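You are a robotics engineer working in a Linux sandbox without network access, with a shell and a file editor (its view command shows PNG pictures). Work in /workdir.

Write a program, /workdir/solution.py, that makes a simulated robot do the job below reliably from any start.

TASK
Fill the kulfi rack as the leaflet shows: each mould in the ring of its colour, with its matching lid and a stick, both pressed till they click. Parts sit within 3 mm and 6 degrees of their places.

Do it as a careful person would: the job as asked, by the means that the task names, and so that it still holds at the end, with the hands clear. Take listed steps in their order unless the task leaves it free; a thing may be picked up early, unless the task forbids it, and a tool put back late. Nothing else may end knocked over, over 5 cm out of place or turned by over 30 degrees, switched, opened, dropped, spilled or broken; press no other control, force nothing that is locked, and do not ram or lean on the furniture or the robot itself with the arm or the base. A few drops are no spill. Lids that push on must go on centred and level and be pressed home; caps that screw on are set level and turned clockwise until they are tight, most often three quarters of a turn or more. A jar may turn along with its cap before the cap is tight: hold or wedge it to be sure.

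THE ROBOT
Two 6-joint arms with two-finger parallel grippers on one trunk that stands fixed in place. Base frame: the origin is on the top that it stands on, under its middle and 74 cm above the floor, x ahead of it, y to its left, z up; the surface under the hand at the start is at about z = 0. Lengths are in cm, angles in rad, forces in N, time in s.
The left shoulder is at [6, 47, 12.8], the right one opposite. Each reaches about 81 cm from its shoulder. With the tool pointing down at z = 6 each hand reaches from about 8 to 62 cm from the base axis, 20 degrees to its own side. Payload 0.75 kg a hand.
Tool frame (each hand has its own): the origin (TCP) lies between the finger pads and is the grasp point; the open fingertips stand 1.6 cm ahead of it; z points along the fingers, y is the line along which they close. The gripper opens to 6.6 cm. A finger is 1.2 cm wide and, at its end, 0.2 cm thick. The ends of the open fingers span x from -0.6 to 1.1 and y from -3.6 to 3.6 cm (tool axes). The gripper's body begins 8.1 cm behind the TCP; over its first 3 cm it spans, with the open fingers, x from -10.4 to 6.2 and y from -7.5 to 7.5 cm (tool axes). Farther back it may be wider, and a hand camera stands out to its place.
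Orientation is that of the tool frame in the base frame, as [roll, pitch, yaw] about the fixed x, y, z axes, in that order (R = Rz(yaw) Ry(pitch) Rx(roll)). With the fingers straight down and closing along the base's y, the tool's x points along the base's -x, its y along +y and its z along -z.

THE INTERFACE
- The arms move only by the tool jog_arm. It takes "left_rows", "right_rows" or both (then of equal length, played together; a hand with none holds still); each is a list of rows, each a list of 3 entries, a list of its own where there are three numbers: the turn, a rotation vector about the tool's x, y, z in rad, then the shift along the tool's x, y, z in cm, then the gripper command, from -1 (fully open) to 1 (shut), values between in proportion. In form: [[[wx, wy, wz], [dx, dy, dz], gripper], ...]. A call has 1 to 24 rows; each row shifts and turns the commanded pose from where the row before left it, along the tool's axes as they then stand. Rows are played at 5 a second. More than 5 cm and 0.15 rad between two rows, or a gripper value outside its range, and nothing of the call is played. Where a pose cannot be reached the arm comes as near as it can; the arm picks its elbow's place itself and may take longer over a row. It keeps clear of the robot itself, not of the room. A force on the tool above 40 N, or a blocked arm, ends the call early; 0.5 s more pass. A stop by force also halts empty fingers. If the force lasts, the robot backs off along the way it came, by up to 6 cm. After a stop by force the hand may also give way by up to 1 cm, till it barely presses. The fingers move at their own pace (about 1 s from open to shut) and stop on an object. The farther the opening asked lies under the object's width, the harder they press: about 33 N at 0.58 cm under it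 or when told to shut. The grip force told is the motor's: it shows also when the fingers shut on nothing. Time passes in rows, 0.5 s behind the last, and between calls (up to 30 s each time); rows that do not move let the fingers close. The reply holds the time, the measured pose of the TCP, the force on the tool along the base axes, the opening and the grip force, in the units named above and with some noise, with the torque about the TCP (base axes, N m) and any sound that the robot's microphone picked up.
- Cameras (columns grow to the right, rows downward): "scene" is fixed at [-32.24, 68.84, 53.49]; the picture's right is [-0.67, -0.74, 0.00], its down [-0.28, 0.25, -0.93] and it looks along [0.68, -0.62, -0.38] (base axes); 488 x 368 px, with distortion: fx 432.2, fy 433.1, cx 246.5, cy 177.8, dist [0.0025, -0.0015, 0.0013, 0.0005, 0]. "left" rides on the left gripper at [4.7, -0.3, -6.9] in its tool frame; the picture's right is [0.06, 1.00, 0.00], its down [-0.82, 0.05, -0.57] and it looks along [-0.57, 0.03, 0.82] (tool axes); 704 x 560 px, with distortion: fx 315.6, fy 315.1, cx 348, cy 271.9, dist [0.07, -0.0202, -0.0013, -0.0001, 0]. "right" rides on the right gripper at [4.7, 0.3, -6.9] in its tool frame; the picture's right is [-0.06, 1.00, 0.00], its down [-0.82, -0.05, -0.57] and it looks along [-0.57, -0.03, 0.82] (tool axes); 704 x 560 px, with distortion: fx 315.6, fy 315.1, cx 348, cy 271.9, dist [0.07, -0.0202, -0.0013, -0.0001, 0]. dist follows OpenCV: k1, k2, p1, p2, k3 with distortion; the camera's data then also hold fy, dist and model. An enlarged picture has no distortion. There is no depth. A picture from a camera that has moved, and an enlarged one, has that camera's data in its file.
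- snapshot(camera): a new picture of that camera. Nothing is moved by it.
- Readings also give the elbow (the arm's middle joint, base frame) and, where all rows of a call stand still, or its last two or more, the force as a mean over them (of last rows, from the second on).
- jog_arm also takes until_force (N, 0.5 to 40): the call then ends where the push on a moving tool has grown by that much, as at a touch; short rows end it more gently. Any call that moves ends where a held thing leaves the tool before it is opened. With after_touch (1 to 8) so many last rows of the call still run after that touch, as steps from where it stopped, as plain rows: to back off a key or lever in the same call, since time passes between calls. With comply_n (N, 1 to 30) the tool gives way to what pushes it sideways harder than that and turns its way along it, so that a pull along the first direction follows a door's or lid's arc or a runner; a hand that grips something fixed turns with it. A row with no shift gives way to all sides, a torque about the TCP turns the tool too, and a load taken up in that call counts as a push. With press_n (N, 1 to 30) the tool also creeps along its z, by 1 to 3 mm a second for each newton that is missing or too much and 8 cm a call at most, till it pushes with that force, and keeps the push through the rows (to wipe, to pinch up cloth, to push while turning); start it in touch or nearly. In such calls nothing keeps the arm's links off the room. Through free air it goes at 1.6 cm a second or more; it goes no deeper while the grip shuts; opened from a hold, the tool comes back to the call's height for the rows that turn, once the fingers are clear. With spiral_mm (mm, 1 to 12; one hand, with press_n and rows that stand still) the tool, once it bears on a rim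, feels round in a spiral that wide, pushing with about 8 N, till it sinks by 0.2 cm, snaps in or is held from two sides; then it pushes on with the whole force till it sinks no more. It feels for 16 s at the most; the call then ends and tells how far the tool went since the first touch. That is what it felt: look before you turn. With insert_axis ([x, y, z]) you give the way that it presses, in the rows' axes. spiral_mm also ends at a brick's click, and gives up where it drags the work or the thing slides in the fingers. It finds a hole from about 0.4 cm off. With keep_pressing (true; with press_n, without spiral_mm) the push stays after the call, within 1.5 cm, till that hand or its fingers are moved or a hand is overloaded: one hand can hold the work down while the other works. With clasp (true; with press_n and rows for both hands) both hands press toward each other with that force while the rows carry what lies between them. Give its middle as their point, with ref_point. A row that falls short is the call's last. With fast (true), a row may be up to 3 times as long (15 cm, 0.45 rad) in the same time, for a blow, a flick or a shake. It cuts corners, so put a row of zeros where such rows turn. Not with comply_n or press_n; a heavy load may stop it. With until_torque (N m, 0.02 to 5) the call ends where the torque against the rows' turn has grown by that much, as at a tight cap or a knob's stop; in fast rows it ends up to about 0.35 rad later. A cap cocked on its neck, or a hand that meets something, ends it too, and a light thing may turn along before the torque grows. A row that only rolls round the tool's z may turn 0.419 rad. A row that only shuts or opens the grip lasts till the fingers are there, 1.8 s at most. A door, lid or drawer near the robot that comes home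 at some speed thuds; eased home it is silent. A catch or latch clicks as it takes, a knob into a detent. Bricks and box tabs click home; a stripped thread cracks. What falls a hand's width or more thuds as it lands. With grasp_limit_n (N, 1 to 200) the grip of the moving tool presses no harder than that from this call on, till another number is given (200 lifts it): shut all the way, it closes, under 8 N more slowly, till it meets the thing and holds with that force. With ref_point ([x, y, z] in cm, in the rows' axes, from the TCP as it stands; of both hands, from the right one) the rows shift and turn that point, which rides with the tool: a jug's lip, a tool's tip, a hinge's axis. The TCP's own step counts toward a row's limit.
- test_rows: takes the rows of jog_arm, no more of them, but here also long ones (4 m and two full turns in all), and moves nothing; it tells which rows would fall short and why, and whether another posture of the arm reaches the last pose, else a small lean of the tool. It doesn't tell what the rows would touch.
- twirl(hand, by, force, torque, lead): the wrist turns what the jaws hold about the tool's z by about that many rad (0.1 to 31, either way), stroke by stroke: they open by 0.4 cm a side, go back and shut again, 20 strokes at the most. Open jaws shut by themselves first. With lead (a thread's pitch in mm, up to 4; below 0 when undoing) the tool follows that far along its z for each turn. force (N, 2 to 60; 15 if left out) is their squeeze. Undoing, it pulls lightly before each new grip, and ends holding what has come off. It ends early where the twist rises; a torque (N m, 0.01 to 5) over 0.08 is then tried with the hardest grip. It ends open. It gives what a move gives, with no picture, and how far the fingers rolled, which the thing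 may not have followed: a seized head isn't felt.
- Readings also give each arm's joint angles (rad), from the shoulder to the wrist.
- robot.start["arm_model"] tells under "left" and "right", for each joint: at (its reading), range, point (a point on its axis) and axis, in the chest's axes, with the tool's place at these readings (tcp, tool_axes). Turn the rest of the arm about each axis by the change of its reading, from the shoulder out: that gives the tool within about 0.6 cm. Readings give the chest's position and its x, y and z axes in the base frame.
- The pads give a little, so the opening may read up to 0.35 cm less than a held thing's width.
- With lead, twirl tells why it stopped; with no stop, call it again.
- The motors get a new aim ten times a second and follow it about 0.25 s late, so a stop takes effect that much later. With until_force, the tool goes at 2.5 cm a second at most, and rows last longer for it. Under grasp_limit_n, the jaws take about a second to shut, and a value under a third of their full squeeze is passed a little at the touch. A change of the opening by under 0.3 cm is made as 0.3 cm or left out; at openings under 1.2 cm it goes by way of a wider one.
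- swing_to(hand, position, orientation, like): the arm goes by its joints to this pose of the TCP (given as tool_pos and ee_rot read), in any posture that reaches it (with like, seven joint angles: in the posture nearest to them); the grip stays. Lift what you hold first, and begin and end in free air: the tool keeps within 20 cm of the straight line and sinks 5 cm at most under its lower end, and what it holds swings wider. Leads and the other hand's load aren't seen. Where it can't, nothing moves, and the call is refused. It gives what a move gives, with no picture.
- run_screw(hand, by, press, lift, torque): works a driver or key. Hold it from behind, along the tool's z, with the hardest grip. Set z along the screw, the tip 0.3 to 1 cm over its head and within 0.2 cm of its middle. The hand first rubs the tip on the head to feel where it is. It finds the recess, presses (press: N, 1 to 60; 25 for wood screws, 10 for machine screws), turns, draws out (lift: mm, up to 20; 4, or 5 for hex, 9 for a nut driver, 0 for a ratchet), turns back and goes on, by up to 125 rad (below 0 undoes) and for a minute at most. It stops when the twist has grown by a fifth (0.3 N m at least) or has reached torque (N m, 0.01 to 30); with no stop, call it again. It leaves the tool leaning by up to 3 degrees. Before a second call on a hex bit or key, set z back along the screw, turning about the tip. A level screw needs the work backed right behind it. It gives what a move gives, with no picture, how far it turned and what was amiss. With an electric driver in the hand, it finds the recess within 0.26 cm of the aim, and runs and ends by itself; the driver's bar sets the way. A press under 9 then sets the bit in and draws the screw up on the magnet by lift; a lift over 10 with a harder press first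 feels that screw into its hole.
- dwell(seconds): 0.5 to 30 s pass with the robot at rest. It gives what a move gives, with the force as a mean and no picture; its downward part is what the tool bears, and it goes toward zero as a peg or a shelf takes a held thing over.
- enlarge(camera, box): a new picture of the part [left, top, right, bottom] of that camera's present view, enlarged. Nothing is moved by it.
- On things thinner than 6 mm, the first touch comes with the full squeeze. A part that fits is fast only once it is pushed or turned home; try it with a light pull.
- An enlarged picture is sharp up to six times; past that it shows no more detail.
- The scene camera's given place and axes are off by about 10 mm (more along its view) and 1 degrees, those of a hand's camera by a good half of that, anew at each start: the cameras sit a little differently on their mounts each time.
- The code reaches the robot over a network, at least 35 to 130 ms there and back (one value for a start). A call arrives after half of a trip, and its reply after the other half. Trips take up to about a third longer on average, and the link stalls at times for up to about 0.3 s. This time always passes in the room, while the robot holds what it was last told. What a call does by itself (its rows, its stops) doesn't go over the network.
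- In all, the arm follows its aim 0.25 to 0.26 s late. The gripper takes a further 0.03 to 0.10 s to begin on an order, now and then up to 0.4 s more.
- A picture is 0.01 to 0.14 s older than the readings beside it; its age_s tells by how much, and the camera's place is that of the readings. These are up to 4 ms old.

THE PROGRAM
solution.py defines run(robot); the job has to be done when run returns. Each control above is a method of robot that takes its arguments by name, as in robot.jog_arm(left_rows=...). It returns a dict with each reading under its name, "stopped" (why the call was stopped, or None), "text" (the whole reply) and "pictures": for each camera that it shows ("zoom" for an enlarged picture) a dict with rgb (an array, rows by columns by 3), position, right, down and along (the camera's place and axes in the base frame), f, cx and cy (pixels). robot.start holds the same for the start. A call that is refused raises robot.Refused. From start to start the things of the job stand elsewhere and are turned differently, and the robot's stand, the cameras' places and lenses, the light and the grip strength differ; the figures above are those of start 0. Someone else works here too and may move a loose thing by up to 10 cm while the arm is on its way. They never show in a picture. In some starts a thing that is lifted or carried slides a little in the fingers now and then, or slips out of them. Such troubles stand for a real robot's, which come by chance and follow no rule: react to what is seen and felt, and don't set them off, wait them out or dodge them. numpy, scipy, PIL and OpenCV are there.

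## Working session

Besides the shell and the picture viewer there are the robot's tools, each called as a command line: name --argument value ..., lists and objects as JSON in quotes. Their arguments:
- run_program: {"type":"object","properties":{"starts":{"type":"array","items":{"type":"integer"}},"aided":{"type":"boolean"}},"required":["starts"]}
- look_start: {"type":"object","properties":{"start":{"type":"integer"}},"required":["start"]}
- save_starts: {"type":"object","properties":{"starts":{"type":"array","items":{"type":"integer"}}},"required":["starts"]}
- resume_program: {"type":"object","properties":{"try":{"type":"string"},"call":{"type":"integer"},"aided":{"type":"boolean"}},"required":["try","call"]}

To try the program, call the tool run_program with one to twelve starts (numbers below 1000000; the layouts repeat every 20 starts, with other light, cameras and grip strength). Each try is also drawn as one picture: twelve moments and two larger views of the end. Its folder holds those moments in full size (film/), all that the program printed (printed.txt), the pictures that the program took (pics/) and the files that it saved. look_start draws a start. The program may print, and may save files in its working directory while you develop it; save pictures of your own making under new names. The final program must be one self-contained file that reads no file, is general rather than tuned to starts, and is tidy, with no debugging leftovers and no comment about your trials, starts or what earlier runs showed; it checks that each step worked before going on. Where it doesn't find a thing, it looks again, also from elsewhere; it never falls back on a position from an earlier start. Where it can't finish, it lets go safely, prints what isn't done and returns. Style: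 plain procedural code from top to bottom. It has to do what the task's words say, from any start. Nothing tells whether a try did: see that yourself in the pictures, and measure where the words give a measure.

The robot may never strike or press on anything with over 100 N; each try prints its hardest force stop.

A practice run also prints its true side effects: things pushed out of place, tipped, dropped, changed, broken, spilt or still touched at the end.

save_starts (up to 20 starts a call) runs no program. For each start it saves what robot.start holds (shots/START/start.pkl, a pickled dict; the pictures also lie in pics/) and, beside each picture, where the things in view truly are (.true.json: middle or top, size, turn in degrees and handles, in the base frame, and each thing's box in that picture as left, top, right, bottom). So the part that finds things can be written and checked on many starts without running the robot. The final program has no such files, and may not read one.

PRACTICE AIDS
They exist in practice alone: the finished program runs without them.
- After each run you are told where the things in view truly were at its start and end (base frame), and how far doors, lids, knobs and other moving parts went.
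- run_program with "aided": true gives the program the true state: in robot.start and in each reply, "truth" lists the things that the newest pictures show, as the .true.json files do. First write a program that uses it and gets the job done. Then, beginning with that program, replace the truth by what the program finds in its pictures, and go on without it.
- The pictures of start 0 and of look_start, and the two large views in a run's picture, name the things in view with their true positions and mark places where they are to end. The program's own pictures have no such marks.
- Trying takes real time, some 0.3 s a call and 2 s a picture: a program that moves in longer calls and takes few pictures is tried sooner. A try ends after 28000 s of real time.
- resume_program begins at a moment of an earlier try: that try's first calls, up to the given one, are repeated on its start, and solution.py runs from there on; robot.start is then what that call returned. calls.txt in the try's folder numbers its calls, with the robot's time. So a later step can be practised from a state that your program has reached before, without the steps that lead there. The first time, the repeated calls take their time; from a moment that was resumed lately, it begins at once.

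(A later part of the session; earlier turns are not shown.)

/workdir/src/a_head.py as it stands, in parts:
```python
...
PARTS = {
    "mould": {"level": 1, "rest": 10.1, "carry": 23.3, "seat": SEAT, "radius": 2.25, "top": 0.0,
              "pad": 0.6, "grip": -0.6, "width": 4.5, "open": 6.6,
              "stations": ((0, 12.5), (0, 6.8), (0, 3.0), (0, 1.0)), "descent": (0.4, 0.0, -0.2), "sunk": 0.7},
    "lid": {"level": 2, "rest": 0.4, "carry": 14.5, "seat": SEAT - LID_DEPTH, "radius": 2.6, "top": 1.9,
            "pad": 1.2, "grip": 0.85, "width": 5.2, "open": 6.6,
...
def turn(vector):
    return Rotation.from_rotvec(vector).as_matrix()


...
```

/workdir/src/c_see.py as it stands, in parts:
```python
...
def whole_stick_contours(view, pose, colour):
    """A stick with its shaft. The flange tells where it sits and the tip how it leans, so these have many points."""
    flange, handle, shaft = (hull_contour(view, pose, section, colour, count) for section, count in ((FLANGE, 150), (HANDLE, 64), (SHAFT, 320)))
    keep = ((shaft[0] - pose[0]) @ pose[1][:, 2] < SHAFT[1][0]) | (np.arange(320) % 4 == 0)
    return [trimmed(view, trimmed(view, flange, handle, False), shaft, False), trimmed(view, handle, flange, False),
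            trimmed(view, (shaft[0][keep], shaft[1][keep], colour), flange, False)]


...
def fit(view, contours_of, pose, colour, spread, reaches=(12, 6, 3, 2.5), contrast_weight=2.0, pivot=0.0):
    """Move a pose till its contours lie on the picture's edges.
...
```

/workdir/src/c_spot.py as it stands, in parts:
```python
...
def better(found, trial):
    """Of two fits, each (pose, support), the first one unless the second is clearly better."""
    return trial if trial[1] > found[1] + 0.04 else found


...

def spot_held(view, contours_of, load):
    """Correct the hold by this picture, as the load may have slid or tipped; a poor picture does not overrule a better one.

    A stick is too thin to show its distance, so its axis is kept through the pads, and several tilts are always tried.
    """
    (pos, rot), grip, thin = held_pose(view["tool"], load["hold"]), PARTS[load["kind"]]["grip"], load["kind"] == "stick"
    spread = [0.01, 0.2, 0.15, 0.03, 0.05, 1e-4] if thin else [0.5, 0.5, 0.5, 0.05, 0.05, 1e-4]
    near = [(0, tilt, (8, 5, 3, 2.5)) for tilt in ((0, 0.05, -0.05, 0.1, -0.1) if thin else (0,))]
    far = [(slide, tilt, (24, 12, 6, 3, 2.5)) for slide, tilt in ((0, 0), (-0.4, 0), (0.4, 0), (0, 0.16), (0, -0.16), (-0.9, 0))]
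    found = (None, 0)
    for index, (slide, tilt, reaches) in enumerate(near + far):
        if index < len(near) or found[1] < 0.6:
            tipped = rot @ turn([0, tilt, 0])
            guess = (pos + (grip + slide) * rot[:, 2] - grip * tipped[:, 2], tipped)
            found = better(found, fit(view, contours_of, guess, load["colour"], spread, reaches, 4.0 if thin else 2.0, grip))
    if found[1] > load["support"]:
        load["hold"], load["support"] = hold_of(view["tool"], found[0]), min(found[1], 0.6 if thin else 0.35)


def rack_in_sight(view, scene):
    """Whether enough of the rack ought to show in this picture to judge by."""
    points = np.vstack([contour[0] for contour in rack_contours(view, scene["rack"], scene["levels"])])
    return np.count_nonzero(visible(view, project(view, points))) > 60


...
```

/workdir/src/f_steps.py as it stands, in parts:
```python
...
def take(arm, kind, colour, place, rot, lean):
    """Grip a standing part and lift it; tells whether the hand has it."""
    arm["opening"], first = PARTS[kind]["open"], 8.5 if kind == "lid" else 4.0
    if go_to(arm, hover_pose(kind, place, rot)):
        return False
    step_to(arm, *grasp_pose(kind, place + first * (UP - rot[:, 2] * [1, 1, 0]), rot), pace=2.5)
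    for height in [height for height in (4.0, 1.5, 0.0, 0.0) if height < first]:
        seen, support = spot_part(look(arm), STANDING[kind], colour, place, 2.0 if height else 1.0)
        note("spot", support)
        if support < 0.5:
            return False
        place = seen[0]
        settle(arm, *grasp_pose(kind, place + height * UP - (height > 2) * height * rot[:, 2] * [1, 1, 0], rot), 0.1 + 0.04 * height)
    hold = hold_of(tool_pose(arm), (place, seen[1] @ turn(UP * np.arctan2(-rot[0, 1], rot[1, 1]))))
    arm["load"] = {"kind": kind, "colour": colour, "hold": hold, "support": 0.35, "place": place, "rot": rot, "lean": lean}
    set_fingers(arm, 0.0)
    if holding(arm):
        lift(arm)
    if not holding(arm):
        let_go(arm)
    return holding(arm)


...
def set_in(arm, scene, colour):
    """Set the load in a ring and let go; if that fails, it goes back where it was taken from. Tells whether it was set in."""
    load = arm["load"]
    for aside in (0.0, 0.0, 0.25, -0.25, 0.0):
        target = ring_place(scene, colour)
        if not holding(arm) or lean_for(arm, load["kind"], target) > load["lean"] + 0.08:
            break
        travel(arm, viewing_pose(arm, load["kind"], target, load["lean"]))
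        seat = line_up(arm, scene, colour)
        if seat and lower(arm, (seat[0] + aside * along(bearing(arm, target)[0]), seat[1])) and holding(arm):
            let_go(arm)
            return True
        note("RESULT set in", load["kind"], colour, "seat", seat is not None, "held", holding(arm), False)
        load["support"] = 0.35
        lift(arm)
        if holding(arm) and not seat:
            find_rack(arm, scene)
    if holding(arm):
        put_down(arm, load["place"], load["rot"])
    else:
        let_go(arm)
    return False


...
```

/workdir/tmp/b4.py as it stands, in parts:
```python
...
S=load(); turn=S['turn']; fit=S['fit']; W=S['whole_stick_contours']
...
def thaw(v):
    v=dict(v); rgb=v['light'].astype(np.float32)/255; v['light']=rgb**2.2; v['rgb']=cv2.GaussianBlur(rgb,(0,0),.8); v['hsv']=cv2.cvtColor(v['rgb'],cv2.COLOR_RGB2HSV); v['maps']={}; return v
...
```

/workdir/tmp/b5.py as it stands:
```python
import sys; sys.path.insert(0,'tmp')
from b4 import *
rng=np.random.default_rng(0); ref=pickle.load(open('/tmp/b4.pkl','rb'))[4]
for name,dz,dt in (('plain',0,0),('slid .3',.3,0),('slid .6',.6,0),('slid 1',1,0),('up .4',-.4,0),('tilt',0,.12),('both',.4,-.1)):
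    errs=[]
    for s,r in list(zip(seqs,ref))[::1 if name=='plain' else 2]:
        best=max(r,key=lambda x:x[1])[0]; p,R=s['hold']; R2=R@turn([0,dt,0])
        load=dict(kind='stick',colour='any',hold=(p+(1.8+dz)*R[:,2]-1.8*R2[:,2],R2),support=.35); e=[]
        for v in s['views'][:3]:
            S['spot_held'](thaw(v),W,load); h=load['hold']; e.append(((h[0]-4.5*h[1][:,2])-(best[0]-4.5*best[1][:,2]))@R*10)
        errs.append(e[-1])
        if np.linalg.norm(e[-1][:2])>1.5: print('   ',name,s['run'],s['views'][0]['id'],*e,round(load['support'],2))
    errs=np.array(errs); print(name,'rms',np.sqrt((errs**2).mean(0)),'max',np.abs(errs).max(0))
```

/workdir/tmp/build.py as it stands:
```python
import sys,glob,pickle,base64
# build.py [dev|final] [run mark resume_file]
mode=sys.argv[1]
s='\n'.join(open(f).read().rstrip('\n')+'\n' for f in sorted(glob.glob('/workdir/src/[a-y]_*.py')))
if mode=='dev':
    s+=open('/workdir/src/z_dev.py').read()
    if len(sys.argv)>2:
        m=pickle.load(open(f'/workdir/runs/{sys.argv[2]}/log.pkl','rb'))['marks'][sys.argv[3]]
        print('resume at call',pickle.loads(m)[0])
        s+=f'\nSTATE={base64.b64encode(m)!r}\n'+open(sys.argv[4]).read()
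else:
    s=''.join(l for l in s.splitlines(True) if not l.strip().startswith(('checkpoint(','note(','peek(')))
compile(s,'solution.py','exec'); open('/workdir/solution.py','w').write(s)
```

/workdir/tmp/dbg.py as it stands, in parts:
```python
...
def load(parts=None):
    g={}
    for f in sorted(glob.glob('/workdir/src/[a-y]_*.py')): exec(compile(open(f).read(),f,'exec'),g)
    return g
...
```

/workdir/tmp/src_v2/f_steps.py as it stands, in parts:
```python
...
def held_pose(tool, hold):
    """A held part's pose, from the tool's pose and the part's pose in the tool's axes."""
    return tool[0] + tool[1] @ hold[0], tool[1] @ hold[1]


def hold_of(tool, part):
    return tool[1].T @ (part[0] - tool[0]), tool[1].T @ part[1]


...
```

```bash
cd /workdir; cat > tmp/b6.py <<'E'
import sys; sys.path.insert(0,'tmp')
from b4 import *
# all starts on all views: support and tip of each local solution
out=[]
for s in seqs:
    row=[]
    for v in s['views'][:3]:
        v=thaw(v); pos,rot=S['held_pose'](v['tool'],s['hold']); fs=[]
        for sl in (0,-.4,.4):
          for t in (0,.06,-.06,.12,-.12):
            r=rot@turn([0,t,0]); p=pos+(1.8+sl)*rot[:,2]-1.8*r[:,2]
            f=fit(v,W,(p,r),'any',[.01,.2,.15,.03,.05,1e-4],(10,5,3,2.5),4,1.8); h=S['hold_of'](v['tool'],f[0])
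            fs.append((f[1],((h[0]-4.5*h[1][:,2])-(s['hold'][0]-4.5*s['hold'][1][:,2]))@s['hold'][1]*10))
        row.append(fs)
    best=max((f for fs in row for f in fs),key=lambda f:f[0]); out.append(row)
    txt=[]
    for fs in row:
        good=[f[0] for f in fs if np.linalg.norm((f[1]-best[1])[:2])<1.5]; bad=[f[0] for f in fs if np.linalg.norm((f[1]-best[1])[:2])>=1.5]
        txt.append(f"{max(good+[0]):.2f}({len(good):2d})/{max(bad+[0]):.2f}"+('*' if max(bad+[0])>max(good+[0]) else ' '))
    print(s['run'][-3:],s['views'][0]['id'],best[1].round(1),*txt)
E
time python3 tmp/b6.py | head -60
```

```text
102 483 [ 2.3 -0.5  1.3] 0.78( 8)/0.69  0.90( 9)/0.64  0.68( 5)/0.63 
102 517 [ 0.5  0.1 -1.9] 0.80( 4)/0.67  0.74( 4)/0.65  0.79( 5)/0.66 
102 548 [ 2.8 -2.  -0.2] 0.89(10)/0.66  0.91( 9)/0.63  0.78( 8)/0.46 
102 583 [ 0.4 -0.2 -1.3] 0.74(11)/0.67  0.79(12)/0.68  0.76( 8)/0.68 
102 713 [-0.8 -0.  -4.3] 0.74( 4)/0.67  0.66( 4)/0.69* 0.72( 5)/0.68 
102 776 [-0.4 -1.   0. ] 0.74( 6)/0.66  0.89( 9)/0.74  0.72( 5)/0.54 
102 818 [ 0.9 -0.8 -1.7] 0.71( 9)/0.65  0.68( 9)/0.68* 0.70(11)/0.65 
102 937 [-0.4  0.2  0.5] 0.70( 9)/0.67  0.70( 8)/0.68  0.73(10)/0.68 
102 974 [-1.6 -0.6  0.6] 0.71( 7)/0.67  0.79( 9)/0.66  0.69( 6)/0.60 
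102 1011 [-2.2 -0.4  0.1] 0.72( 8)/0.67  0.82(13)/0.62  0.61( 5)/0.59 
110 456 [-0.5  0.3  0.2] 0.64( 5)/0.51  0.84( 8)/0.65  0.50( 6)/0.50*
110 489 [-0.9  0.2 -1.2] 0.75(10)/0.69  0.75(11)/0.71  0.84( 9)/0.69 
110 522 [-2.8 -0.7 -0.9] 0.75(10)/0.66  0.89( 9)/0.70  0.72( 6)/0.62 
110 555 [ 6.5 -0.1  2.3] 0.70( 2)/0.68  0.64( 2)/0.71* 0.72( 3)/0.67 
110 588 [-1.4  0.4  2.7] 0.46( 2)/0.60* 0.73( 7)/0.66  0.50( 4)/0.55*
110 619 [ 1.  -0.3  3.3] 0.61( 4)/0.50  0.80( 8)/0.66  0.57( 4)/0.51 
119 502 [ 2.1 -1.5  2.3] 0.72( 7)/0.64  0.80( 8)/0.52  0.73( 5)/0.68 
119 538 [-0.2 -0.3  0.7] 0.85(12)/0.65  0.84( 5)/0.74  0.81( 4)/0.71 
119 576 [-0.8 -0.4  1. ] 0.72( 4)/0.72  0.86( 8)/0.76  0.69( 6)/0.68 
119 607 [-0.  -2.2 -1.5] 0.83( 9)/0.63  0.91(10)/0.73  0.82( 6)/0.64 
119 640 [-1.1 -0.4  1.9] 0.79( 8)/0.61  0.85( 8)/0.67  0.68( 3)/0.62 
103 495 [ 0.9 -1.  -0. ] 0.77( 1)/0.78* 0.53( 2)/0.72* 0.80( 6)/0.79 
103 529 [-6.2 -0.1 -0.7] 0.77( 7)/0.68  0.66( 5)/0.65  0.64( 6)/0.56 
103 561 [-3.5 -0.7 -2.2] 0.66( 6)/0.54  0.73( 7)/0.56  0.78( 6)/0.62 
103 599 [-0.2  0.8  2. ] 0.86( 5)/0.70  0.89( 5)/0.75  0.78( 9)/0.63 
103 639 [-3.5 -0.4 -0.3] 0.91( 9)/0.66  0.92(10)/0.76  0.91(10)/0.74 
104 474 [-1.8 -0.2 -1.9] 0.69( 7)/0.57  0.74( 6)/0.68  0.75( 7)/0.63 
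104 511 [ 5.  -1.1  0.4] 0.67( 6)/0.51  0.82( 2)/0.65  0.81( 5)/0.56 
104 541 [-1.3 -0.3 -0.5] 0.83( 7)/0.74  0.84( 7)/0.61  0.77( 8)/0.62 
104 577 [-1.5 -0.3  0.5] 0.80( 5)/0.74  0.91(13)/0.57  0.85( 8)/0.63 
104 614 [-2.7  0.3 -0.2] 0.86(10)/0.66  0.89(13)/0.71  0.87(10)/0.73 
107 489 [-3.4 -0.5  0.5] 0.71( 3)/0.75* 0.72( 5)/0.65  0.76( 4)/0.71 
107 523 [-5.7 -0.2  0.1] 0.63( 6)/0.58  0.81( 8)/0.65  0.84( 6)/0.67 
107 563 [-0.8 -2.   0.4] 0.66( 7)/0.55  0.86( 8)/0.68  0.83( 4)/0.71 
107 600 [-2.4 -0.2  0.1] 0.85( 8)/0.53  0.89( 8)/0.79  0.87(10)/0.68 
107 635 [-2.3 -0.5 -0.7] 0.88( 7)/0.81  0.92(10)/0.71  0.93(11)/0.68 
112 479 [0.2 0.8 0.4] 0.82( 7)/0.58  0.78( 7)/0.58  0.74( 7)/0.55 
112 515 [-1.3  0.3 -1.6] 0.67( 3)/0.63  0.71(10)/0.48  0.72( 9)/0.57 
112 551 [-4.4  2.8  0.4] 0.59( 1)/0.52  0.73( 3)/0.60  0.59( 6)/0.44 
112 584 [0.5 1.2 1.5] 0.78( 4)/0.62  0.88( 7)/0.63  0.81( 8)/0.68 
112 618 [-2.9  2.   0.4] 0.87( 9)/0.69  0.85(10)/0.70  0.82( 4)/0.62 
113 457 [-2.8  0.6  0.3] 0.73( 6)/0.56  0.84( 7)/0.64  0.82( 7)/0.68 
113 490 [ 0.2 -0.   1.8] 0.72( 8)/0.53  0.74( 7)/0.55  0.70( 7)/0.66 
113 528 [-0.8 -1.  -0.7] 0.81( 6)/0.56  0.87( 8)/0.70  0.85( 5)/0.70 
113 564 [-1.7 -0.8  1.5] 0.68( 5)/0.63  0.90(10)/0.77  0.85( 8)/0.70 
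113 597 [-1.3 -0.1  0.1] 0.77( 8)/0.60  0.90(12)/0.50  0.89( 8)/0.72 
115 460 [-6.3  1.2  0.8] 0.58( 3)/0.56  0.72( 4)/0.61  0.78( 5)/0.70 
115 497 [ 5.2  0.2 -0.2] 0.79( 7)/0.43  0.72( 2)/0.62  0.68( 3)/0.56 
115 534 [-1.5  0.9  0.2] 0.81( 6)/0.67  0.91(11)/0.57  0.84(11)/0.65 
115 568 [-0.3  1.2  1.6] 0.74( 3)/0.69  0.89( 7)/0.66  0.73( 4)/0.61 
115 603 [-0.4  0.8 -0.3] 0.85( 8)/0.61  0.85(11)/0.73  0.68( 8)/0.63 
106 474 [ 4.8 -0.6  1.1] 0.73( 9)/0.59  0.82( 7)/0.69  0.83( 9)/0.72 
106 513 [-7.   0.1  1.9] 0.63( 4)/0.58  0.83( 8)/0.62  0.79( 5)/0.66 
106 546 [-2.1  0.1  0.2] 0.79(11)/0.64  0.89(13)/0.76  0.86(10)/0.72 
106 586 [-2.2 -0.9 -0.7] 0.82( 9)/0.59  0.88(12)/0.71  0.78( 8)/0.63 
106 620 [-0.8 -0.5  1.1] 0.86(12)/0.74  0.86(12)/0.63  0.74(10)/0.55 
real	0m34.539s
user	0m34.183s
sys	0m0.673s
```

```bash
cd /workdir; python3 - <<'E'
p='src/c_see.py'; s=open(p).read()
s=s.replace("(np.arange(320) % 4 == 0)","(np.arange(320) % 8 == 0)")
open(p,'w').write(s)
p='src/c_spot.py'; s=open(p).read()
a=s.index('def spot_held'); b=s.index('def rack_in_sight')
s=s[:a]+'''def spot_held(view, contours_of, load):
    """Correct the hold by this picture, as the load may have slid or tipped between the pads.

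    A stick is too thin to show its distance, so its axis is kept through the pads; and as it is hard to tell
    from a pale ground, a poor picture of it does not overrule a better one.
    """
    (pos, rot), grip, thin = held_pose(view["tool"], load["hold"]), PARTS[load["kind"]]["grip"], load["kind"] == "stick"
    spread = [0.01, 0.2, 0.15, 0.03, 0.05, 1e-4] if thin else [0.5, 0.5, 0.5, 0.05, 0.05, 1e-4]
    found = (None, 0)
    for slide, tilt in [(slide, tilt) for slide in (0, -0.4, 0.4, -0.9) for tilt in (0, 0.06, -0.06, 0.13, -0.13)]:
        if found[1] < (0.85 if thin else 0.6):
            tipped = rot @ turn([0, tilt, 0])
            guess = (pos + (grip + slide) * rot[:, 2] - grip * tipped[:, 2], tipped)
            found = better(found, fit(view, contours_of, guess, load["colour"], spread, (9, 5, 3, 2.5), 4.0 if thin else 2.0, grip))
    if found[1] > max(0.35, load["support"] - 0.06):
        load["hold"], load["support"] = hold_of(view["tool"], found[0]), found[1] * thin


'''+s[b:]
open(p,'w').write(s)
p='src/f_steps.py'; s=open(p).read()
s=s.replace('"support": 0.35','"support": 0.0').replace('load["support"] = 0.35','load["support"] = 0.0')
open(p,'w').write(s)
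E
sed -i 's/support=.35/support=0/' tmp/b5.py; time python3 tmp/b5.py | head -60
```

```text
    plain 020_start110 555 [-2.05 -0.08  2.72] [-1.89 -0.22  2.62] [-2.02 -0.39  2.62] 0.66
    plain 019_start103 495 [-3.1   0.52  0.22] [-3.1   0.52  0.22] [-2.28  0.44  0.13] 0.75
    plain 019_start112 515 [ 2.61 -0.35 -1.92] [ 1.98 -0.24 -2.  ] [ 2.01 -0.3  -2.01] 0.72
plain rms [0.62 0.11 0.76] max [2.28 0.44 2.62]
slid .3 rms [0.5  0.06 0.68] max [1.49 0.16 1.77]
    slid .6 020_start102 713 [-3.78  0.08  1.21] [-1.42  0.   -0.19] [-1.66 -0.   -0.01] 0.75
slid .6 rms [0.51 0.06 0.65] max [1.66 0.16 1.77]
    slid 1 020_start102 713 [-3.72  0.08  1.12] [-4.04  0.2   1.38] [-4.31  0.18  1.55] 0.71
slid 1 rms [0.91 0.07 0.7 ] max [4.31 0.18 1.76]
    up .4 020_start102 713 [-1.79 -0.04 -0.59] [-1.7  -0.   -0.62] [-1.9   0.02 -0.49] 0.74
up .4 rms [0.53 0.06 0.65] max [1.9  0.15 1.69]
tilt rms [0.48 0.06 0.68] max [1.49 0.15 2.4 ]
    both 020_start102 818 [ 1.39 -0.07 -3.23] [ 5.42 -0.14 -5.88] [ 1.6   0.01 -3.44] 0.7
both rms [0.58 0.22 0.92] max [1.6  1.12 3.44]
real	2m32.540s
user	2m31.044s
sys	0m2.416s
```

```bash
cd /workdir; python3 tmp/build.py dev; cat > tmp/sm.py <<'E'
# summary of notes of runs: lowest supports, failures
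import sys; sys.path.insert(0,'tmp')
from dbg import *
for d in sorted(sum([glob.glob(f'runs/{a}*') for a in sys.argv[1:]],[])):
    L=pickle.load(open(d+'/log.pkl','rb')); N=L['notes']
    def low(key,idx,k=4,f=lambda x:1): return ' '.join(f'{x[idx]:.2f}@{x[0]}' for x in sorted([x for x in N if x[1]==key and f(x)],key=lambda x:x[idx])[:k])
    F=max(np.linalg.norm(r[s+'_force']) for _,_,_,r,_ in L['calls'] for s in('left','right') if s+'_force' in r)
    print(d[5:],'spot',low('spot',2,3),'| placed',low('placed',4),'| rack',low('rack',2,3),'| Fmax %.0f'%F,'swings',[n for n,name,*_ in L['calls'] if name=='swing_to'][2:])
E
python3 tmp/sm.py 020_start102 020_start11
```

```text
020_start102 spot 0.66@470 0.68@764 0.70@290 | placed 0.60@249 0.63@285 0.72@358 0.75@390 | rack 0.42@275 0.44@1018 0.45@519 | Fmax 21 swings [725, 742]
020_start110 spot 0.64@545 0.68@85 0.68@81 | placed 0.80@472 0.81@391 0.81@140 0.81@406 | rack 0.46@557 0.47@655 0.48@555 | Fmax 21 swings [202, 242, 276, 634]
020_start119 spot 0.69@40 0.71@490 0.72@382 | placed 0.56@240 0.74@367 0.81@428 0.82@105 | rack 0.34@230 0.42@611 0.46@321 | Fmax 27 swings [244]
```

run_program --starts '[108,103,112,114,117,101]' --aided true

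```text
start 108: the program ran to its end; ended at 800 s after 780 calls; force stops 0; side effects: none; picture: runs/021_start108/film.png
truly, at the start (base frame, cm): kulfi rack middle [41.7, 6.8, 2.8], turned -109.0 degrees; pink kulfi mould middle [24.3, 31.0, 5.3], turned -92.0 degrees; yellow kulfi mould middle [37.6, 41.0, 5.3], turned -92.0 degrees; green kulfi mould middle [41.2, 30.4, 5.3], turned -92.0 degrees; orange kulfi mould middle [32.7, 30.7, 5.3], turned -92.0 degrees; blue kulfi mould middle [28.6, 41.3, 5.3], turned -92.0 degrees; pink mould lid middle [38.2, -18.8, 1.2], turned -91.0 degrees; kulfi stick middle [24.0, -25.6, 4.9], turned -91.0 degrees; yellow mould lid middle [25.0, -12.3, 1.2], turned -91.0 degrees; kulfi stick middle [28.8, -25.6, 4.9], turned -91.0 degrees; green mould lid middle [29.2, -18.8, 1.2], turned -91.0 degrees; kulfi stick middle [33.6, -25.7, 4.9], turned -91.0 degrees; orange mould lid middle [42.6, -12.5, 1.2], turned -91.0 degrees; kulfi stick middle [38.4, -25.7, 4.9], turned -91.0 degrees; blue mould lid middle [33.8, -12.4, 1.2], turned -91.0 degrees; kulfi stick middle [43.2, -25.8, 4.9], turned -91.0 degrees
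truly, at the end (base frame, cm): kulfi rack middle [41.7, 6.8, 2.8], turned -109.0 degrees; pink kulfi mould middle [47.3, 13.0, 5.8], turned -92.0 degrees; yellow kulfi mould middle [44.9, 5.7, 5.8], turned -135.0 degrees; green kulfi mould middle [42.5, -1.5, 5.8], turned -122.0 degrees; orange kulfi mould middle [39.9, 11.5, 5.8], turned -107.0 degrees; blue kulfi mould middle [37.4, 4.2, 5.8], turned -131.0 degrees; pink mould lid middle [47.3, 13.0, 10.5], turned -76.0 degrees; kulfi stick middle [47.3, 13.0, 11.2], turned -73.0 degrees; yellow mould lid middle [44.9, 5.7, 10.5], turned -79.0 degrees; kulfi stick middle [37.4, 4.2, 11.2], turned -74.0 degrees; green mould lid middle [42.5, -1.5, 10.5], turned 46.0 degrees; kulfi stick middle [39.9, 11.5, 11.2], turned -106.0 degrees; orange mould lid middle [39.9, 11.5, 10.5], turned -39.0 degrees; kulfi stick middle [44.9, 5.7, 11.2], turned -74.0 degrees; blue mould lid middle [37.4, 4.2, 10.5], turned -74.0 degrees; kulfi stick middle [42.5, -1.5, 11.2], turned -70.0 degrees
The rack is filled, and all lids and sticks have clicked.
cpu 48 calls 780

start 103: the program ran to its end; ended at 964 s after 888 calls; force stops 0; side effects: none; picture: runs/021_start103/film.png
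truly, at the start (base frame, cm): kulfi rack middle [32.5, 12.7, 2.8], turned -162.0 degrees; pink kulfi mould middle [24.5, 31.0, 5.3], turned -90.0 degrees; yellow kulfi mould middle [37.5, 41.5, 5.3], turned -90.0 degrees; green kulfi mould middle [41.5, 31.0, 5.3], turned -90.0 degrees; orange kulfi mould middle [33.0, 31.0, 5.3], turned -90.0 degrees; blue kulfi mould middle [28.5, 41.5, 5.3], turned -90.0 degrees; pink mould lid middle [37.5, -18.9, 1.2], turned -90.0 degrees; kulfi stick middle [23.4, -25.9, 4.9], turned -90.0 degrees; yellow mould lid middle [24.1, -12.6, 1.2], turned -90.0 degrees; kulfi stick middle [28.2, -25.9, 4.9], turned -90.0 degrees; green mould lid middle [28.5, -19.0, 1.2], turned -90.0 degrees; kulfi stick middle [33.0, -25.8, 4.9], turned -90.0 degrees; orange mould lid middle [41.7, -12.5, 1.2], turned -90.0 degrees; kulfi stick middle [37.8, -25.8, 4.9], turned -90.0 degrees; blue mould lid middle [32.9, -12.5, 1.2], turned -90.0 degrees; kulfi stick middle [42.6, -25.8, 4.9], turned -90.0 degrees
truly, at the end (base frame, cm): kulfi rack middle [32.5, 12.7, 2.8], turned -162.0 degrees; pink kulfi mould middle [40.8, 11.7, 5.8], turned -97.0 degrees; yellow kulfi mould middle [33.5, 9.6, 5.8], turned -134.0 degrees; green kulfi mould middle [26.2, 7.2, 5.8], turned -128.0 degrees; orange kulfi mould middle [35.2, 17.0, 5.8], turned -105.0 degrees; blue kulfi mould middle [27.9, 14.7, 5.8], turned -133.0 degrees; pink mould lid middle [40.8, 11.7, 10.5], turned 123.0 degrees; kulfi stick middle [35.2, 17.0, 11.2], turned -49.0 degrees; yellow mould lid middle [33.5, 9.6, 10.5], turned -69.0 degrees; kulfi stick middle [40.8, 11.7, 11.2], turned -54.0 degrees; green mould lid middle [26.2, 7.2, 10.5], turned 56.0 degrees; kulfi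 stick middle [27.9, 14.7, 11.2], turned -81.0 degrees; orange mould lid middle [35.2, 17.0, 10.5], turned 31.0 degrees; kulfi stick middle [33.5, 9.6, 11.2], turned -68.0 degrees; blue mould lid middle [27.9, 14.7, 10.5], turned -60.0 degrees; kulfi stick middle [26.2, 7.2, 11.2], turned -47.0 degrees
The rack is filled, and all lids and sticks have clicked.
cpu 57 calls 888

start 112: the program ran to its end; ended at 899 s after 884 calls; force stops 0; side effects: none; picture: runs/021_start112/film.png
truly, at the start (base frame, cm): kulfi rack middle [37.4, 10.8, 2.8], turned -42.0 degrees; pink kulfi mould middle [24.5, 31.0, 5.3], turned -90.0 degrees; yellow kulfi mould middle [37.5, 41.5, 5.3], turned -90.0 degrees; green kulfi mould middle [41.5, 31.0, 5.3], turned -90.0 degrees; orange kulfi mould middle [33.0, 31.0, 5.3], turned -90.0 degrees; blue kulfi mould middle [28.5, 41.5, 5.3], turned -90.0 degrees; pink mould lid middle [38.4, -16.2, 1.2], turned -90.0 degrees; kulfi stick middle [24.3, -23.1, 4.9], turned -90.0 degrees; yellow mould lid middle [25.1, -9.8, 1.2], turned -90.0 degrees; kulfi stick middle [29.1, -23.1, 4.9], turned -90.0 degrees; green mould lid middle [29.4, -16.2, 1.2], turned -90.0 degrees; kulfi stick middle [33.9, -23.1, 4.9], turned -90.0 degrees; orange mould lid middle [42.7, -9.9, 1.2], turned -90.0 degrees; kulfi stick middle [38.7, -23.1, 4.9], turned -90.0 degrees; blue mould lid middle [33.9, -9.8, 1.2], turned -90.0 degrees; kulfi stick middle [43.5, -23.2, 4.9], turned -90.0 degrees
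truly, at the end (base frame, cm): kulfi rack middle [37.4, 10.8, 2.8], turned -42.0 degrees; pink kulfi mould middle [34.0, 18.3, 5.8], turned -96.0 degrees; yellow kulfi mould middle [39.6, 13.3, 5.8], turned -127.0 degrees; green kulfi mould middle [45.3, 8.1, 5.8], turned -112.0 degrees; orange kulfi mould middle [32.4, 10.9, 5.8], turned -113.0 degrees; blue kulfi mould middle [38.0, 5.8, 5.8], turned -129.0 degrees; pink mould lid middle [34.0, 18.3, 10.5], turned -177.0 degrees; kulfi stick middle [34.0, 18.3, 11.2], turned -55.0 degrees; yellow mould lid middle [39.6, 13.3, 10.5], turned -71.0 degrees; kulfi stick middle [39.6, 13.3, 11.2], turned -63.0 degrees; green mould lid middle [45.3, 8.1, 10.5], turned -45.0 degrees; kulfi stick middle [45.3, 8.1, 11.2], turned -60.0 degrees; orange mould lid middle [32.4, 10.9, 10.5], turned -50.0 degrees; kulfi stick middle [32.4, 10.9, 11.2], turned -82.0 degrees; blue mould lid middle [38.0, 5.8, 10.5], turned -43.0 degrees; kulfi stick middle [38.0, 5.8, 11.2], turned -77.0 degrees
The rack is filled, and all lids and sticks have clicked.
cpu 52 calls 884

start 114: the program ran to its end; ended at 838 s after 790 calls; force stops 0; side effects: none; picture: runs/021_start114/film.png
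truly, at the start (base frame, cm): kulfi rack middle [33.8, 8.0, 2.8], turned 58.0 degrees; pink kulfi mould middle [24.5, 31.0, 5.3], turned -90.0 degrees; yellow kulfi mould middle [37.5, 41.5, 5.3], turned -90.0 degrees; green kulfi mould middle [41.5, 31.0, 5.3], turned -90.0 degrees; orange kulfi mould middle [33.0, 31.0, 5.3], turned -90.0 degrees; blue kulfi mould middle [28.5, 41.5, 5.3], turned -90.0 degrees; pink mould lid middle [37.3, -19.0, 1.2], turned -92.0 degrees; kulfi stick middle [23.0, -25.4, 4.9], turned -92.0 degrees; yellow mould lid middle [24.2, -12.2, 1.2], turned -92.0 degrees; kulfi stick middle [27.8, -25.6, 4.9], turned -92.0 degrees; green mould lid middle [28.3, -18.7, 1.2], turned -92.0 degrees; kulfi stick middle [32.6, -25.7, 4.9], turned -92.0 degrees; orange mould lid middle [41.7, -12.7, 1.2], turned -92.0 degrees; kulfi stick middle [37.4, -25.9, 4.9], turned -92.0 degrees; blue mould lid middle [32.9, -12.4, 1.2], turned -92.0 degrees; kulfi stick middle [42.1, -26.0, 4.9], turned -92.0 degrees
truly, at the end (base frame, cm): kulfi rack middle [33.8, 8.0, 2.8], turned 58.0 degrees; pink kulfi mould middle [26.9, 3.4, 5.8], turned -114.0 degrees; yellow kulfi mould middle [31.0, 9.8, 5.8], turned -136.0 degrees; green kulfi mould middle [35.0, 16.2, 5.8], turned -113.0 degrees; orange kulfi mould middle [34.5, 3.1, 5.8], turned -115.0 degrees; blue kulfi mould middle [38.5, 9.6, 5.8], turned -125.0 degrees; pink mould lid middle [26.9, 3.4, 10.5], turned 60.0 degrees; kulfi stick middle [35.0, 16.2, 11.2], turned -48.0 degrees; yellow mould lid middle [31.0, 9.8, 10.5], turned -66.0 degrees; kulfi stick middle [38.5, 9.6, 11.2], turned -109.0 degrees; green mould lid middle [35.0, 16.2, 10.5], turned -26.0 degrees; kulfi stick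 middle [31.0, 9.8, 11.2], turned -69.0 degrees; orange mould lid middle [34.5, 3.1, 10.5], turned -68.0 degrees; kulfi stick middle [34.5, 3.1, 11.2], turned -62.0 degrees; blue mould lid middle [38.5, 9.6, 10.5], turned -84.0 degrees; kulfi stick middle [26.9, 3.4, 11.2], turned -74.0 degrees
The rack is filled, and all lids and sticks have clicked.
cpu 47 calls 790

start 117: the program ran to its end; ended at 712 s after 692 calls; force stops 0; side effects: none; picture: runs/021_start117/film.png
truly, at the start (base frame, cm): kulfi rack middle [26.8, 10.9, 2.8], turned 177.0 degrees; pink kulfi mould middle [24.6, 37.0, 5.3], turned -100.0 degrees; yellow kulfi mould middle [39.2, 45.1, 5.3], turned -100.0 degrees; green kulfi mould middle [41.4, 34.1, 5.3], turned -100.0 degrees; orange kulfi mould middle [33.0, 35.5, 5.3], turned -100.0 degrees; blue kulfi mould middle [30.4, 46.6, 5.3], turned -100.0 degrees; pink mould lid middle [37.4, -12.8, 1.2], turned -95.0 degrees; kulfi stick middle [22.7, -18.3, 4.9], turned -95.0 degrees; yellow mould lid middle [24.8, -5.1, 1.2], turned -95.0 degrees; kulfi stick middle [27.5, -18.7, 4.9], turned -95.0 degrees; green mould lid middle [28.5, -11.9, 1.2], turned -95.0 degrees; kulfi stick middle [32.3, -19.2, 4.9], turned -95.0 degrees; orange mould lid middle [42.3, -6.8, 1.2], turned -95.0 degrees; kulfi stick middle [37.1, -19.7, 4.9], turned -95.0 degrees; blue mould lid middle [33.6, -6.0, 1.2], turned -95.0 degrees; kulfi stick middle [41.9, -20.1, 4.9], turned -95.0 degrees
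truly, at the end (base frame, cm): kulfi rack middle [26.8, 10.9, 2.8], turned 177.0 degrees; pink kulfi mould middle [34.2, 7.4, 5.8], turned -127.0 degrees; yellow kulfi mould middle [26.6, 7.7, 5.8], turned -158.0 degrees; green kulfi mould middle [18.9, 8.0, 5.8], turned -152.0 degrees; orange kulfi mould middle [30.7, 14.1, 5.8], turned -130.0 degrees; blue kulfi mould middle [23.1, 14.3, 5.8], turned -163.0 degrees; pink mould lid middle [34.2, 7.4, 10.5], turned 59.0 degrees; kulfi stick middle [30.7, 14.1, 11.2], turned -51.0 degrees; yellow mould lid middle [26.6, 7.7, 10.5], turned -86.0 degrees; kulfi stick middle [23.1, 14.3, 11.2], turned -75.0 degrees; green mould lid middle [18.9, 8.0, 10.5], turned 62.0 degrees; orange mould lid middle [30.7, 14.1, 10.5], turned -111.0 degrees; kulfi stick middle [26.6, 7.7, 11.2], turned -65.0 degrees; blue mould lid middle [23.1, 14.3, 10.5], turned -65.0 degrees; kulfi stick middle [18.9, 8.0, 11.2], turned -54.0 degrees; teal t-shirt middle [36.1, -40.2, 3.2], its own corners (two of the hem, then the upper outer ends) [[36.5, -48.1, 0.1], [35.7, -40.9, 0.1], [45.9, -35.3, 0.1], [28.4, -45.7, 0.1]], the middle of its top edge [38.3, -31.8, 0.5], 20% lying open
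The rack is filled, and all lids and sticks have clicked.
cpu 44 calls 692

start 101: the program ran to its end; ended at 829 s after 818 calls; force stops 0; side effects: none; picture: runs/021_start101/film.png
truly, at the start (base frame, cm): kulfi rack middle [38.3, 6.9, 2.8], turned -17.0 degrees; pink kulfi mould middle [25.3, 30.7, 5.3], turned -91.0 degrees; yellow kulfi mould middle [38.6, 40.9, 5.3], turned -91.0 degrees; green kulfi mould middle [42.3, 30.3, 5.3], turned -91.0 degrees; orange kulfi mould middle [33.8, 30.5, 5.3], turned -91.0 degrees; blue kulfi mould middle [29.6, 41.1, 5.3], turned -91.0 degrees; pink mould lid middle [38.8, -16.2, 1.2], turned -94.0 degrees; kulfi stick middle [24.3, -22.2, 4.9], turned -94.0 degrees; yellow mould lid middle [25.9, -8.9, 1.2], turned -94.0 degrees; kulfi stick middle [29.1, -22.5, 4.9], turned -94.0 degrees; green mould lid middle [29.8, -15.6, 1.2], turned -94.0 degrees; kulfi stick middle [33.9, -22.8, 4.9], turned -94.0 degrees; orange mould lid middle [43.5, -10.0, 1.2], turned -94.0 degrees; kulfi stick middle [38.6, -23.1, 4.9], turned -94.0 degrees; blue mould lid middle [34.7, -9.5, 1.2], turned -94.0 degrees; kulfi stick middle [43.4, -23.4, 4.9], turned -94.0 degrees
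truly, at the end (base frame, cm): kulfi rack middle [38.3, 6.9, 2.8], turned -17.0 degrees; pink kulfi mould middle [31.9, 12.2, 5.8], turned -102.0 degrees; yellow kulfi mould middle [39.4, 10.1, 5.8], turned -129.0 degrees; green kulfi mould middle [46.6, 7.8, 5.8], turned -108.0 degrees; orange kulfi mould middle [33.7, 4.9, 5.8], turned -117.0 degrees; blue kulfi mould middle [40.9, 2.6, 5.8], turned -128.0 degrees; pink mould lid middle [31.9, 12.2, 10.5], turned 19.0 degrees; kulfi stick middle [46.6, 7.8, 11.2], turned -68.0 degrees; yellow mould lid middle [39.4, 10.1, 10.5], turned -82.0 degrees; kulfi stick middle [39.4, 10.1, 11.2], turned -108.0 degrees; green mould lid middle [46.6, 7.8, 10.5], turned -49.0 degrees; kulfi stick middle [31.9, 12.2, 11.2], turned -74.0 degrees; orange mould lid middle [33.7, 4.9, 10.5], turned -77.0 degrees; kulfi stick middle [40.9, 2.6, 11.2], turned -76.0 degrees; blue mould lid middle [40.9, 2.6, 10.5], turned -50.0 degrees; kulfi stick middle [33.7, 4.9, 11.2], turned -67.0 degrees
542 RESULT set in stick green seat True held True False
The rack is filled, and all lids and sticks have clicked.
cpu 50 calls 818
```

```bash
cd /workdir; rm -rf tmp/src_v3; cp -r src tmp/src_v3; python3 tmp/sm.py 021; python3 tmp/n.py 021_start101 525 560 stick | cut -c1-230 | grep -v '^      T' | head -50
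```

```text
021_start101 spot 0.68@576 0.70@517 0.71@480 | placed 0.63@322 0.68@604 0.75@355 0.76@109 | rack 0.44@593 0.46@624 0.47@779 | Fmax 26 swings [545]
021_start103 spot 0.62@91 0.63@296 0.67@292 | placed 0.75@118 0.77@474 0.77@497 0.77@453 | rack 0.38@436 0.40@434 0.43@402 | Fmax 26 swings [353]
021_start108 spot 0.55@71 0.64@74 0.67@485 | placed 0.62@301 0.73@614 0.78@440 0.79@425 | rack 0.00@54 0.21@57 0.41@325 | Fmax 20 swings []
021_start112 spot 0.66@89 0.67@750 0.69@93 | placed 0.74@385 0.75@121 0.78@423 0.79@489 | rack 0.40@408 0.44@406 0.45@339 | Fmax 23 swings [288, 321, 622]
021_start114 spot 0.51@220 0.56@218 0.66@216 | placed 0.78@451 0.80@478 0.80@419 0.80@467 | rack 0.42@687 0.44@691 0.46@723 | Fmax 23 swings [275]
021_start117 spot 0.64@79 0.67@81 0.67@77 | placed 0.73@361 0.76@379 0.79@391 0.80@288 | rack 0.41@279 0.44@363 0.47@184 | Fmax 21 swings [195, 226, 292]
525 l 2 [33.68  4.59 14.23] [ 4. -7.  1.] 1.08   ['set_fingers', 'take']
526 l 4 [33.81  4.37 20.03] [ 1.  1. -4.] 1.08   ['step_to', 'lift']
527 l 1 [33.51  4.81 23.8 ] [-4.  7. -4.] 1.08   ['travel', 'lift']
528 l 4 [44.37  9.8  23.96] [-7.  8. -5.] 1.08   ['travel', 'set_in']
529 snap ['look_past_load', 'line_up'] whole_[44.48  9.68 20.98][-6.  7.]:0.78 rack_c[37.95  6.47  5.73][1. 0.]:0.71 covere[46.24  7.36  9.74][ 1. -0.]:0.79
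530 l 4 [44.29  9.45 20.46] [-9.  8. -5.] 1.08   ['step_to', 'settle'] station stick green 0 [-0.05  0.23  0.08]
531 snap ['look_past_load', 'line_up'] whole_[43.88  9.81 17.88][ 6. -5.]:0.82 rack_c[38.09  6.62  5.66][0. 0.]:0.70 covere[46.36  7.53  9.72][ 0. -0.]:0.78
532 l 4 [46.45  7.2  19.25] [ 2. -2.  3.] 1.08   ['step_to', 'settle']
533 l 1 [46.45  7.16 19.71] [-8.  9. -4.] 1.08   ['step_to', 'settle']
534 l 1 [46.75  7.43 19.22] [ 10. -11.   4.] 1.08   ['step_to', 'settle']
535 l 1 [46.55  7.44 19.51] [ 11. -11.   4.] 1.08   ['step_to', 'settle'] station stick green 1 [ 0.03  0.05 -0.08]
536 snap ['look_past_load', 'line_up'] whole_[46.65  7.34 16.48][-7.  8.]:0.77 rack_c[38.06  6.55  5.71][0. 1.]:0.73 covere[46.34  7.42  9.71][1. 1.]:0.79
537 l 2 [46.45  7.4  19.81] [-11.  10.  -5.] 1.08   ['step_to', 'settle']
538 l 1 [46.6   7.38 19.78] [-10.  10.  -6.] 1.08   ['step_to', 'settle'] station stick green 2 [-0.03  0.17  0.15]
539 l 1 [46.73  7.33 19.12] [-11.  10.  -5.] 1.08   ['step_to', 'lower'] lower stick any 4.8 [ 0.09  0.14 -0.01]
540 l 1 [46.74  7.21 18.12] [ 13. -12.   6.] 1.08   ['step_to', 'lower'] lower stick any 4.3 [ 0.09  0.05 -0.51]
541 l 1 [46.7   7.21 18.13] [ 13. -12.   8.] 1.08   ['step_to', 'lower'] lower stick any 3.7 [0.05 0.03 0.1 ]
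542 l 3 [46.75  7.18 18.04] [-0.  1. 10.] 1.08   ['step_to', 'lower'] lower stick any 2.8 [ 0.11 -0.01  0.91] RESULT set in stick green seat True held True False
543 l 5 [46.7   7.24 19.55] [-2.  2.  0.] 1.08   ['step_to', 'lift']
544 l 3 [44.37  9.5  24.56] [10. -9.  5.] 1.08   ['travel', 'set_in']
545 swing_to
546 snap ['look_past_load', 'line_up'] whole_[44.26  9.6  21.27][-2.  3.]:0.72 rack_c[37.93  6.45  5.71][0. 1.]:0.64 covere[46.23  7.44  9.83][1. 1.]:0.70
547 l 6 [44.54  9.43 19.48] [ 2. -1.  3.] 1.08   ['step_to', 'settle']
548 l 2 [44.64  9.33 19.72] [-2.  1. -3.] 1.08   ['step_to', 'settle']
549 l 1 [44.71  9.34 20.27] [ 9. -8.  3.] 1.08   ['step_to', 'settle'] station stick green 0 [ 0.35 -0.03 -0.12]
550 snap ['look_past_load', 'line_up'] whole_[44.23  9.7  17.71][ 8. -7.]:0.77 rack_c[38.02  6.59  5.69][1. 1.]:0.73 covere[46.33  7.56  9.75][1. 0.]:0.77
551 l 3 [46.42  7.5  19.55] [ 10. -10.   2.] 1.08   ['step_to', 'settle']
552 l 1 [46.51  7.57 19.51] [ 1. -1. -2.] 1.08   ['step_to', 'settle'] station stick green 1 [ 0.04  0.05 -0.1 ]
553 snap ['look_past_load', 'line_up'] whole_[46.43  7.61 16.91][1. 1.]:0.75 rack_c[37.96  6.6   5.87][1. 1.]:0.69 covere[46.32  7.43  9.73][1. 1.]:0.88
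554 l 1 [46.53  7.37 19.47] [ 7. -7.  3.] 1.08   ['step_to', 'settle']
555 l 1 [46.63  7.5  19.23] [ 7. -8.  3.] 1.08   ['step_to', 'settle'] station stick green 2 [ 0.15  0.06 -0.06]
556 l 1 [46.6   7.53 18.56] [ 9. -8.  3.] 1.08   ['step_to', 'lower'] lower stick any 4.8 [ 0.12  0.1  -0.23]
557 l 1 [46.53  7.6  17.93] [10. -9.  3.] 1.08   ['step_to', 'lower'] lower stick any 4.3 [ 0.05  0.17 -0.36]
558 l 1 [46.58  7.58 17.43] [ 8. -8.  3.] 1.08   ['step_to', 'lower'] lower stick any 3.7 [ 0.1   0.15 -0.26]
559 l 1 [46.52  7.51 16.82] [ 7. -6.  2.] 1.08   ['step_to', 'lower'] lower stick any 2.8 [0.05 0.07 0.03]
560 l 3 [46.45  7.56 15.43] [ 0. -0.  3.] 1.08   ['step_to', 'lower'] lower stick any 1.8 [-0.03  0.14 -0.36]
```

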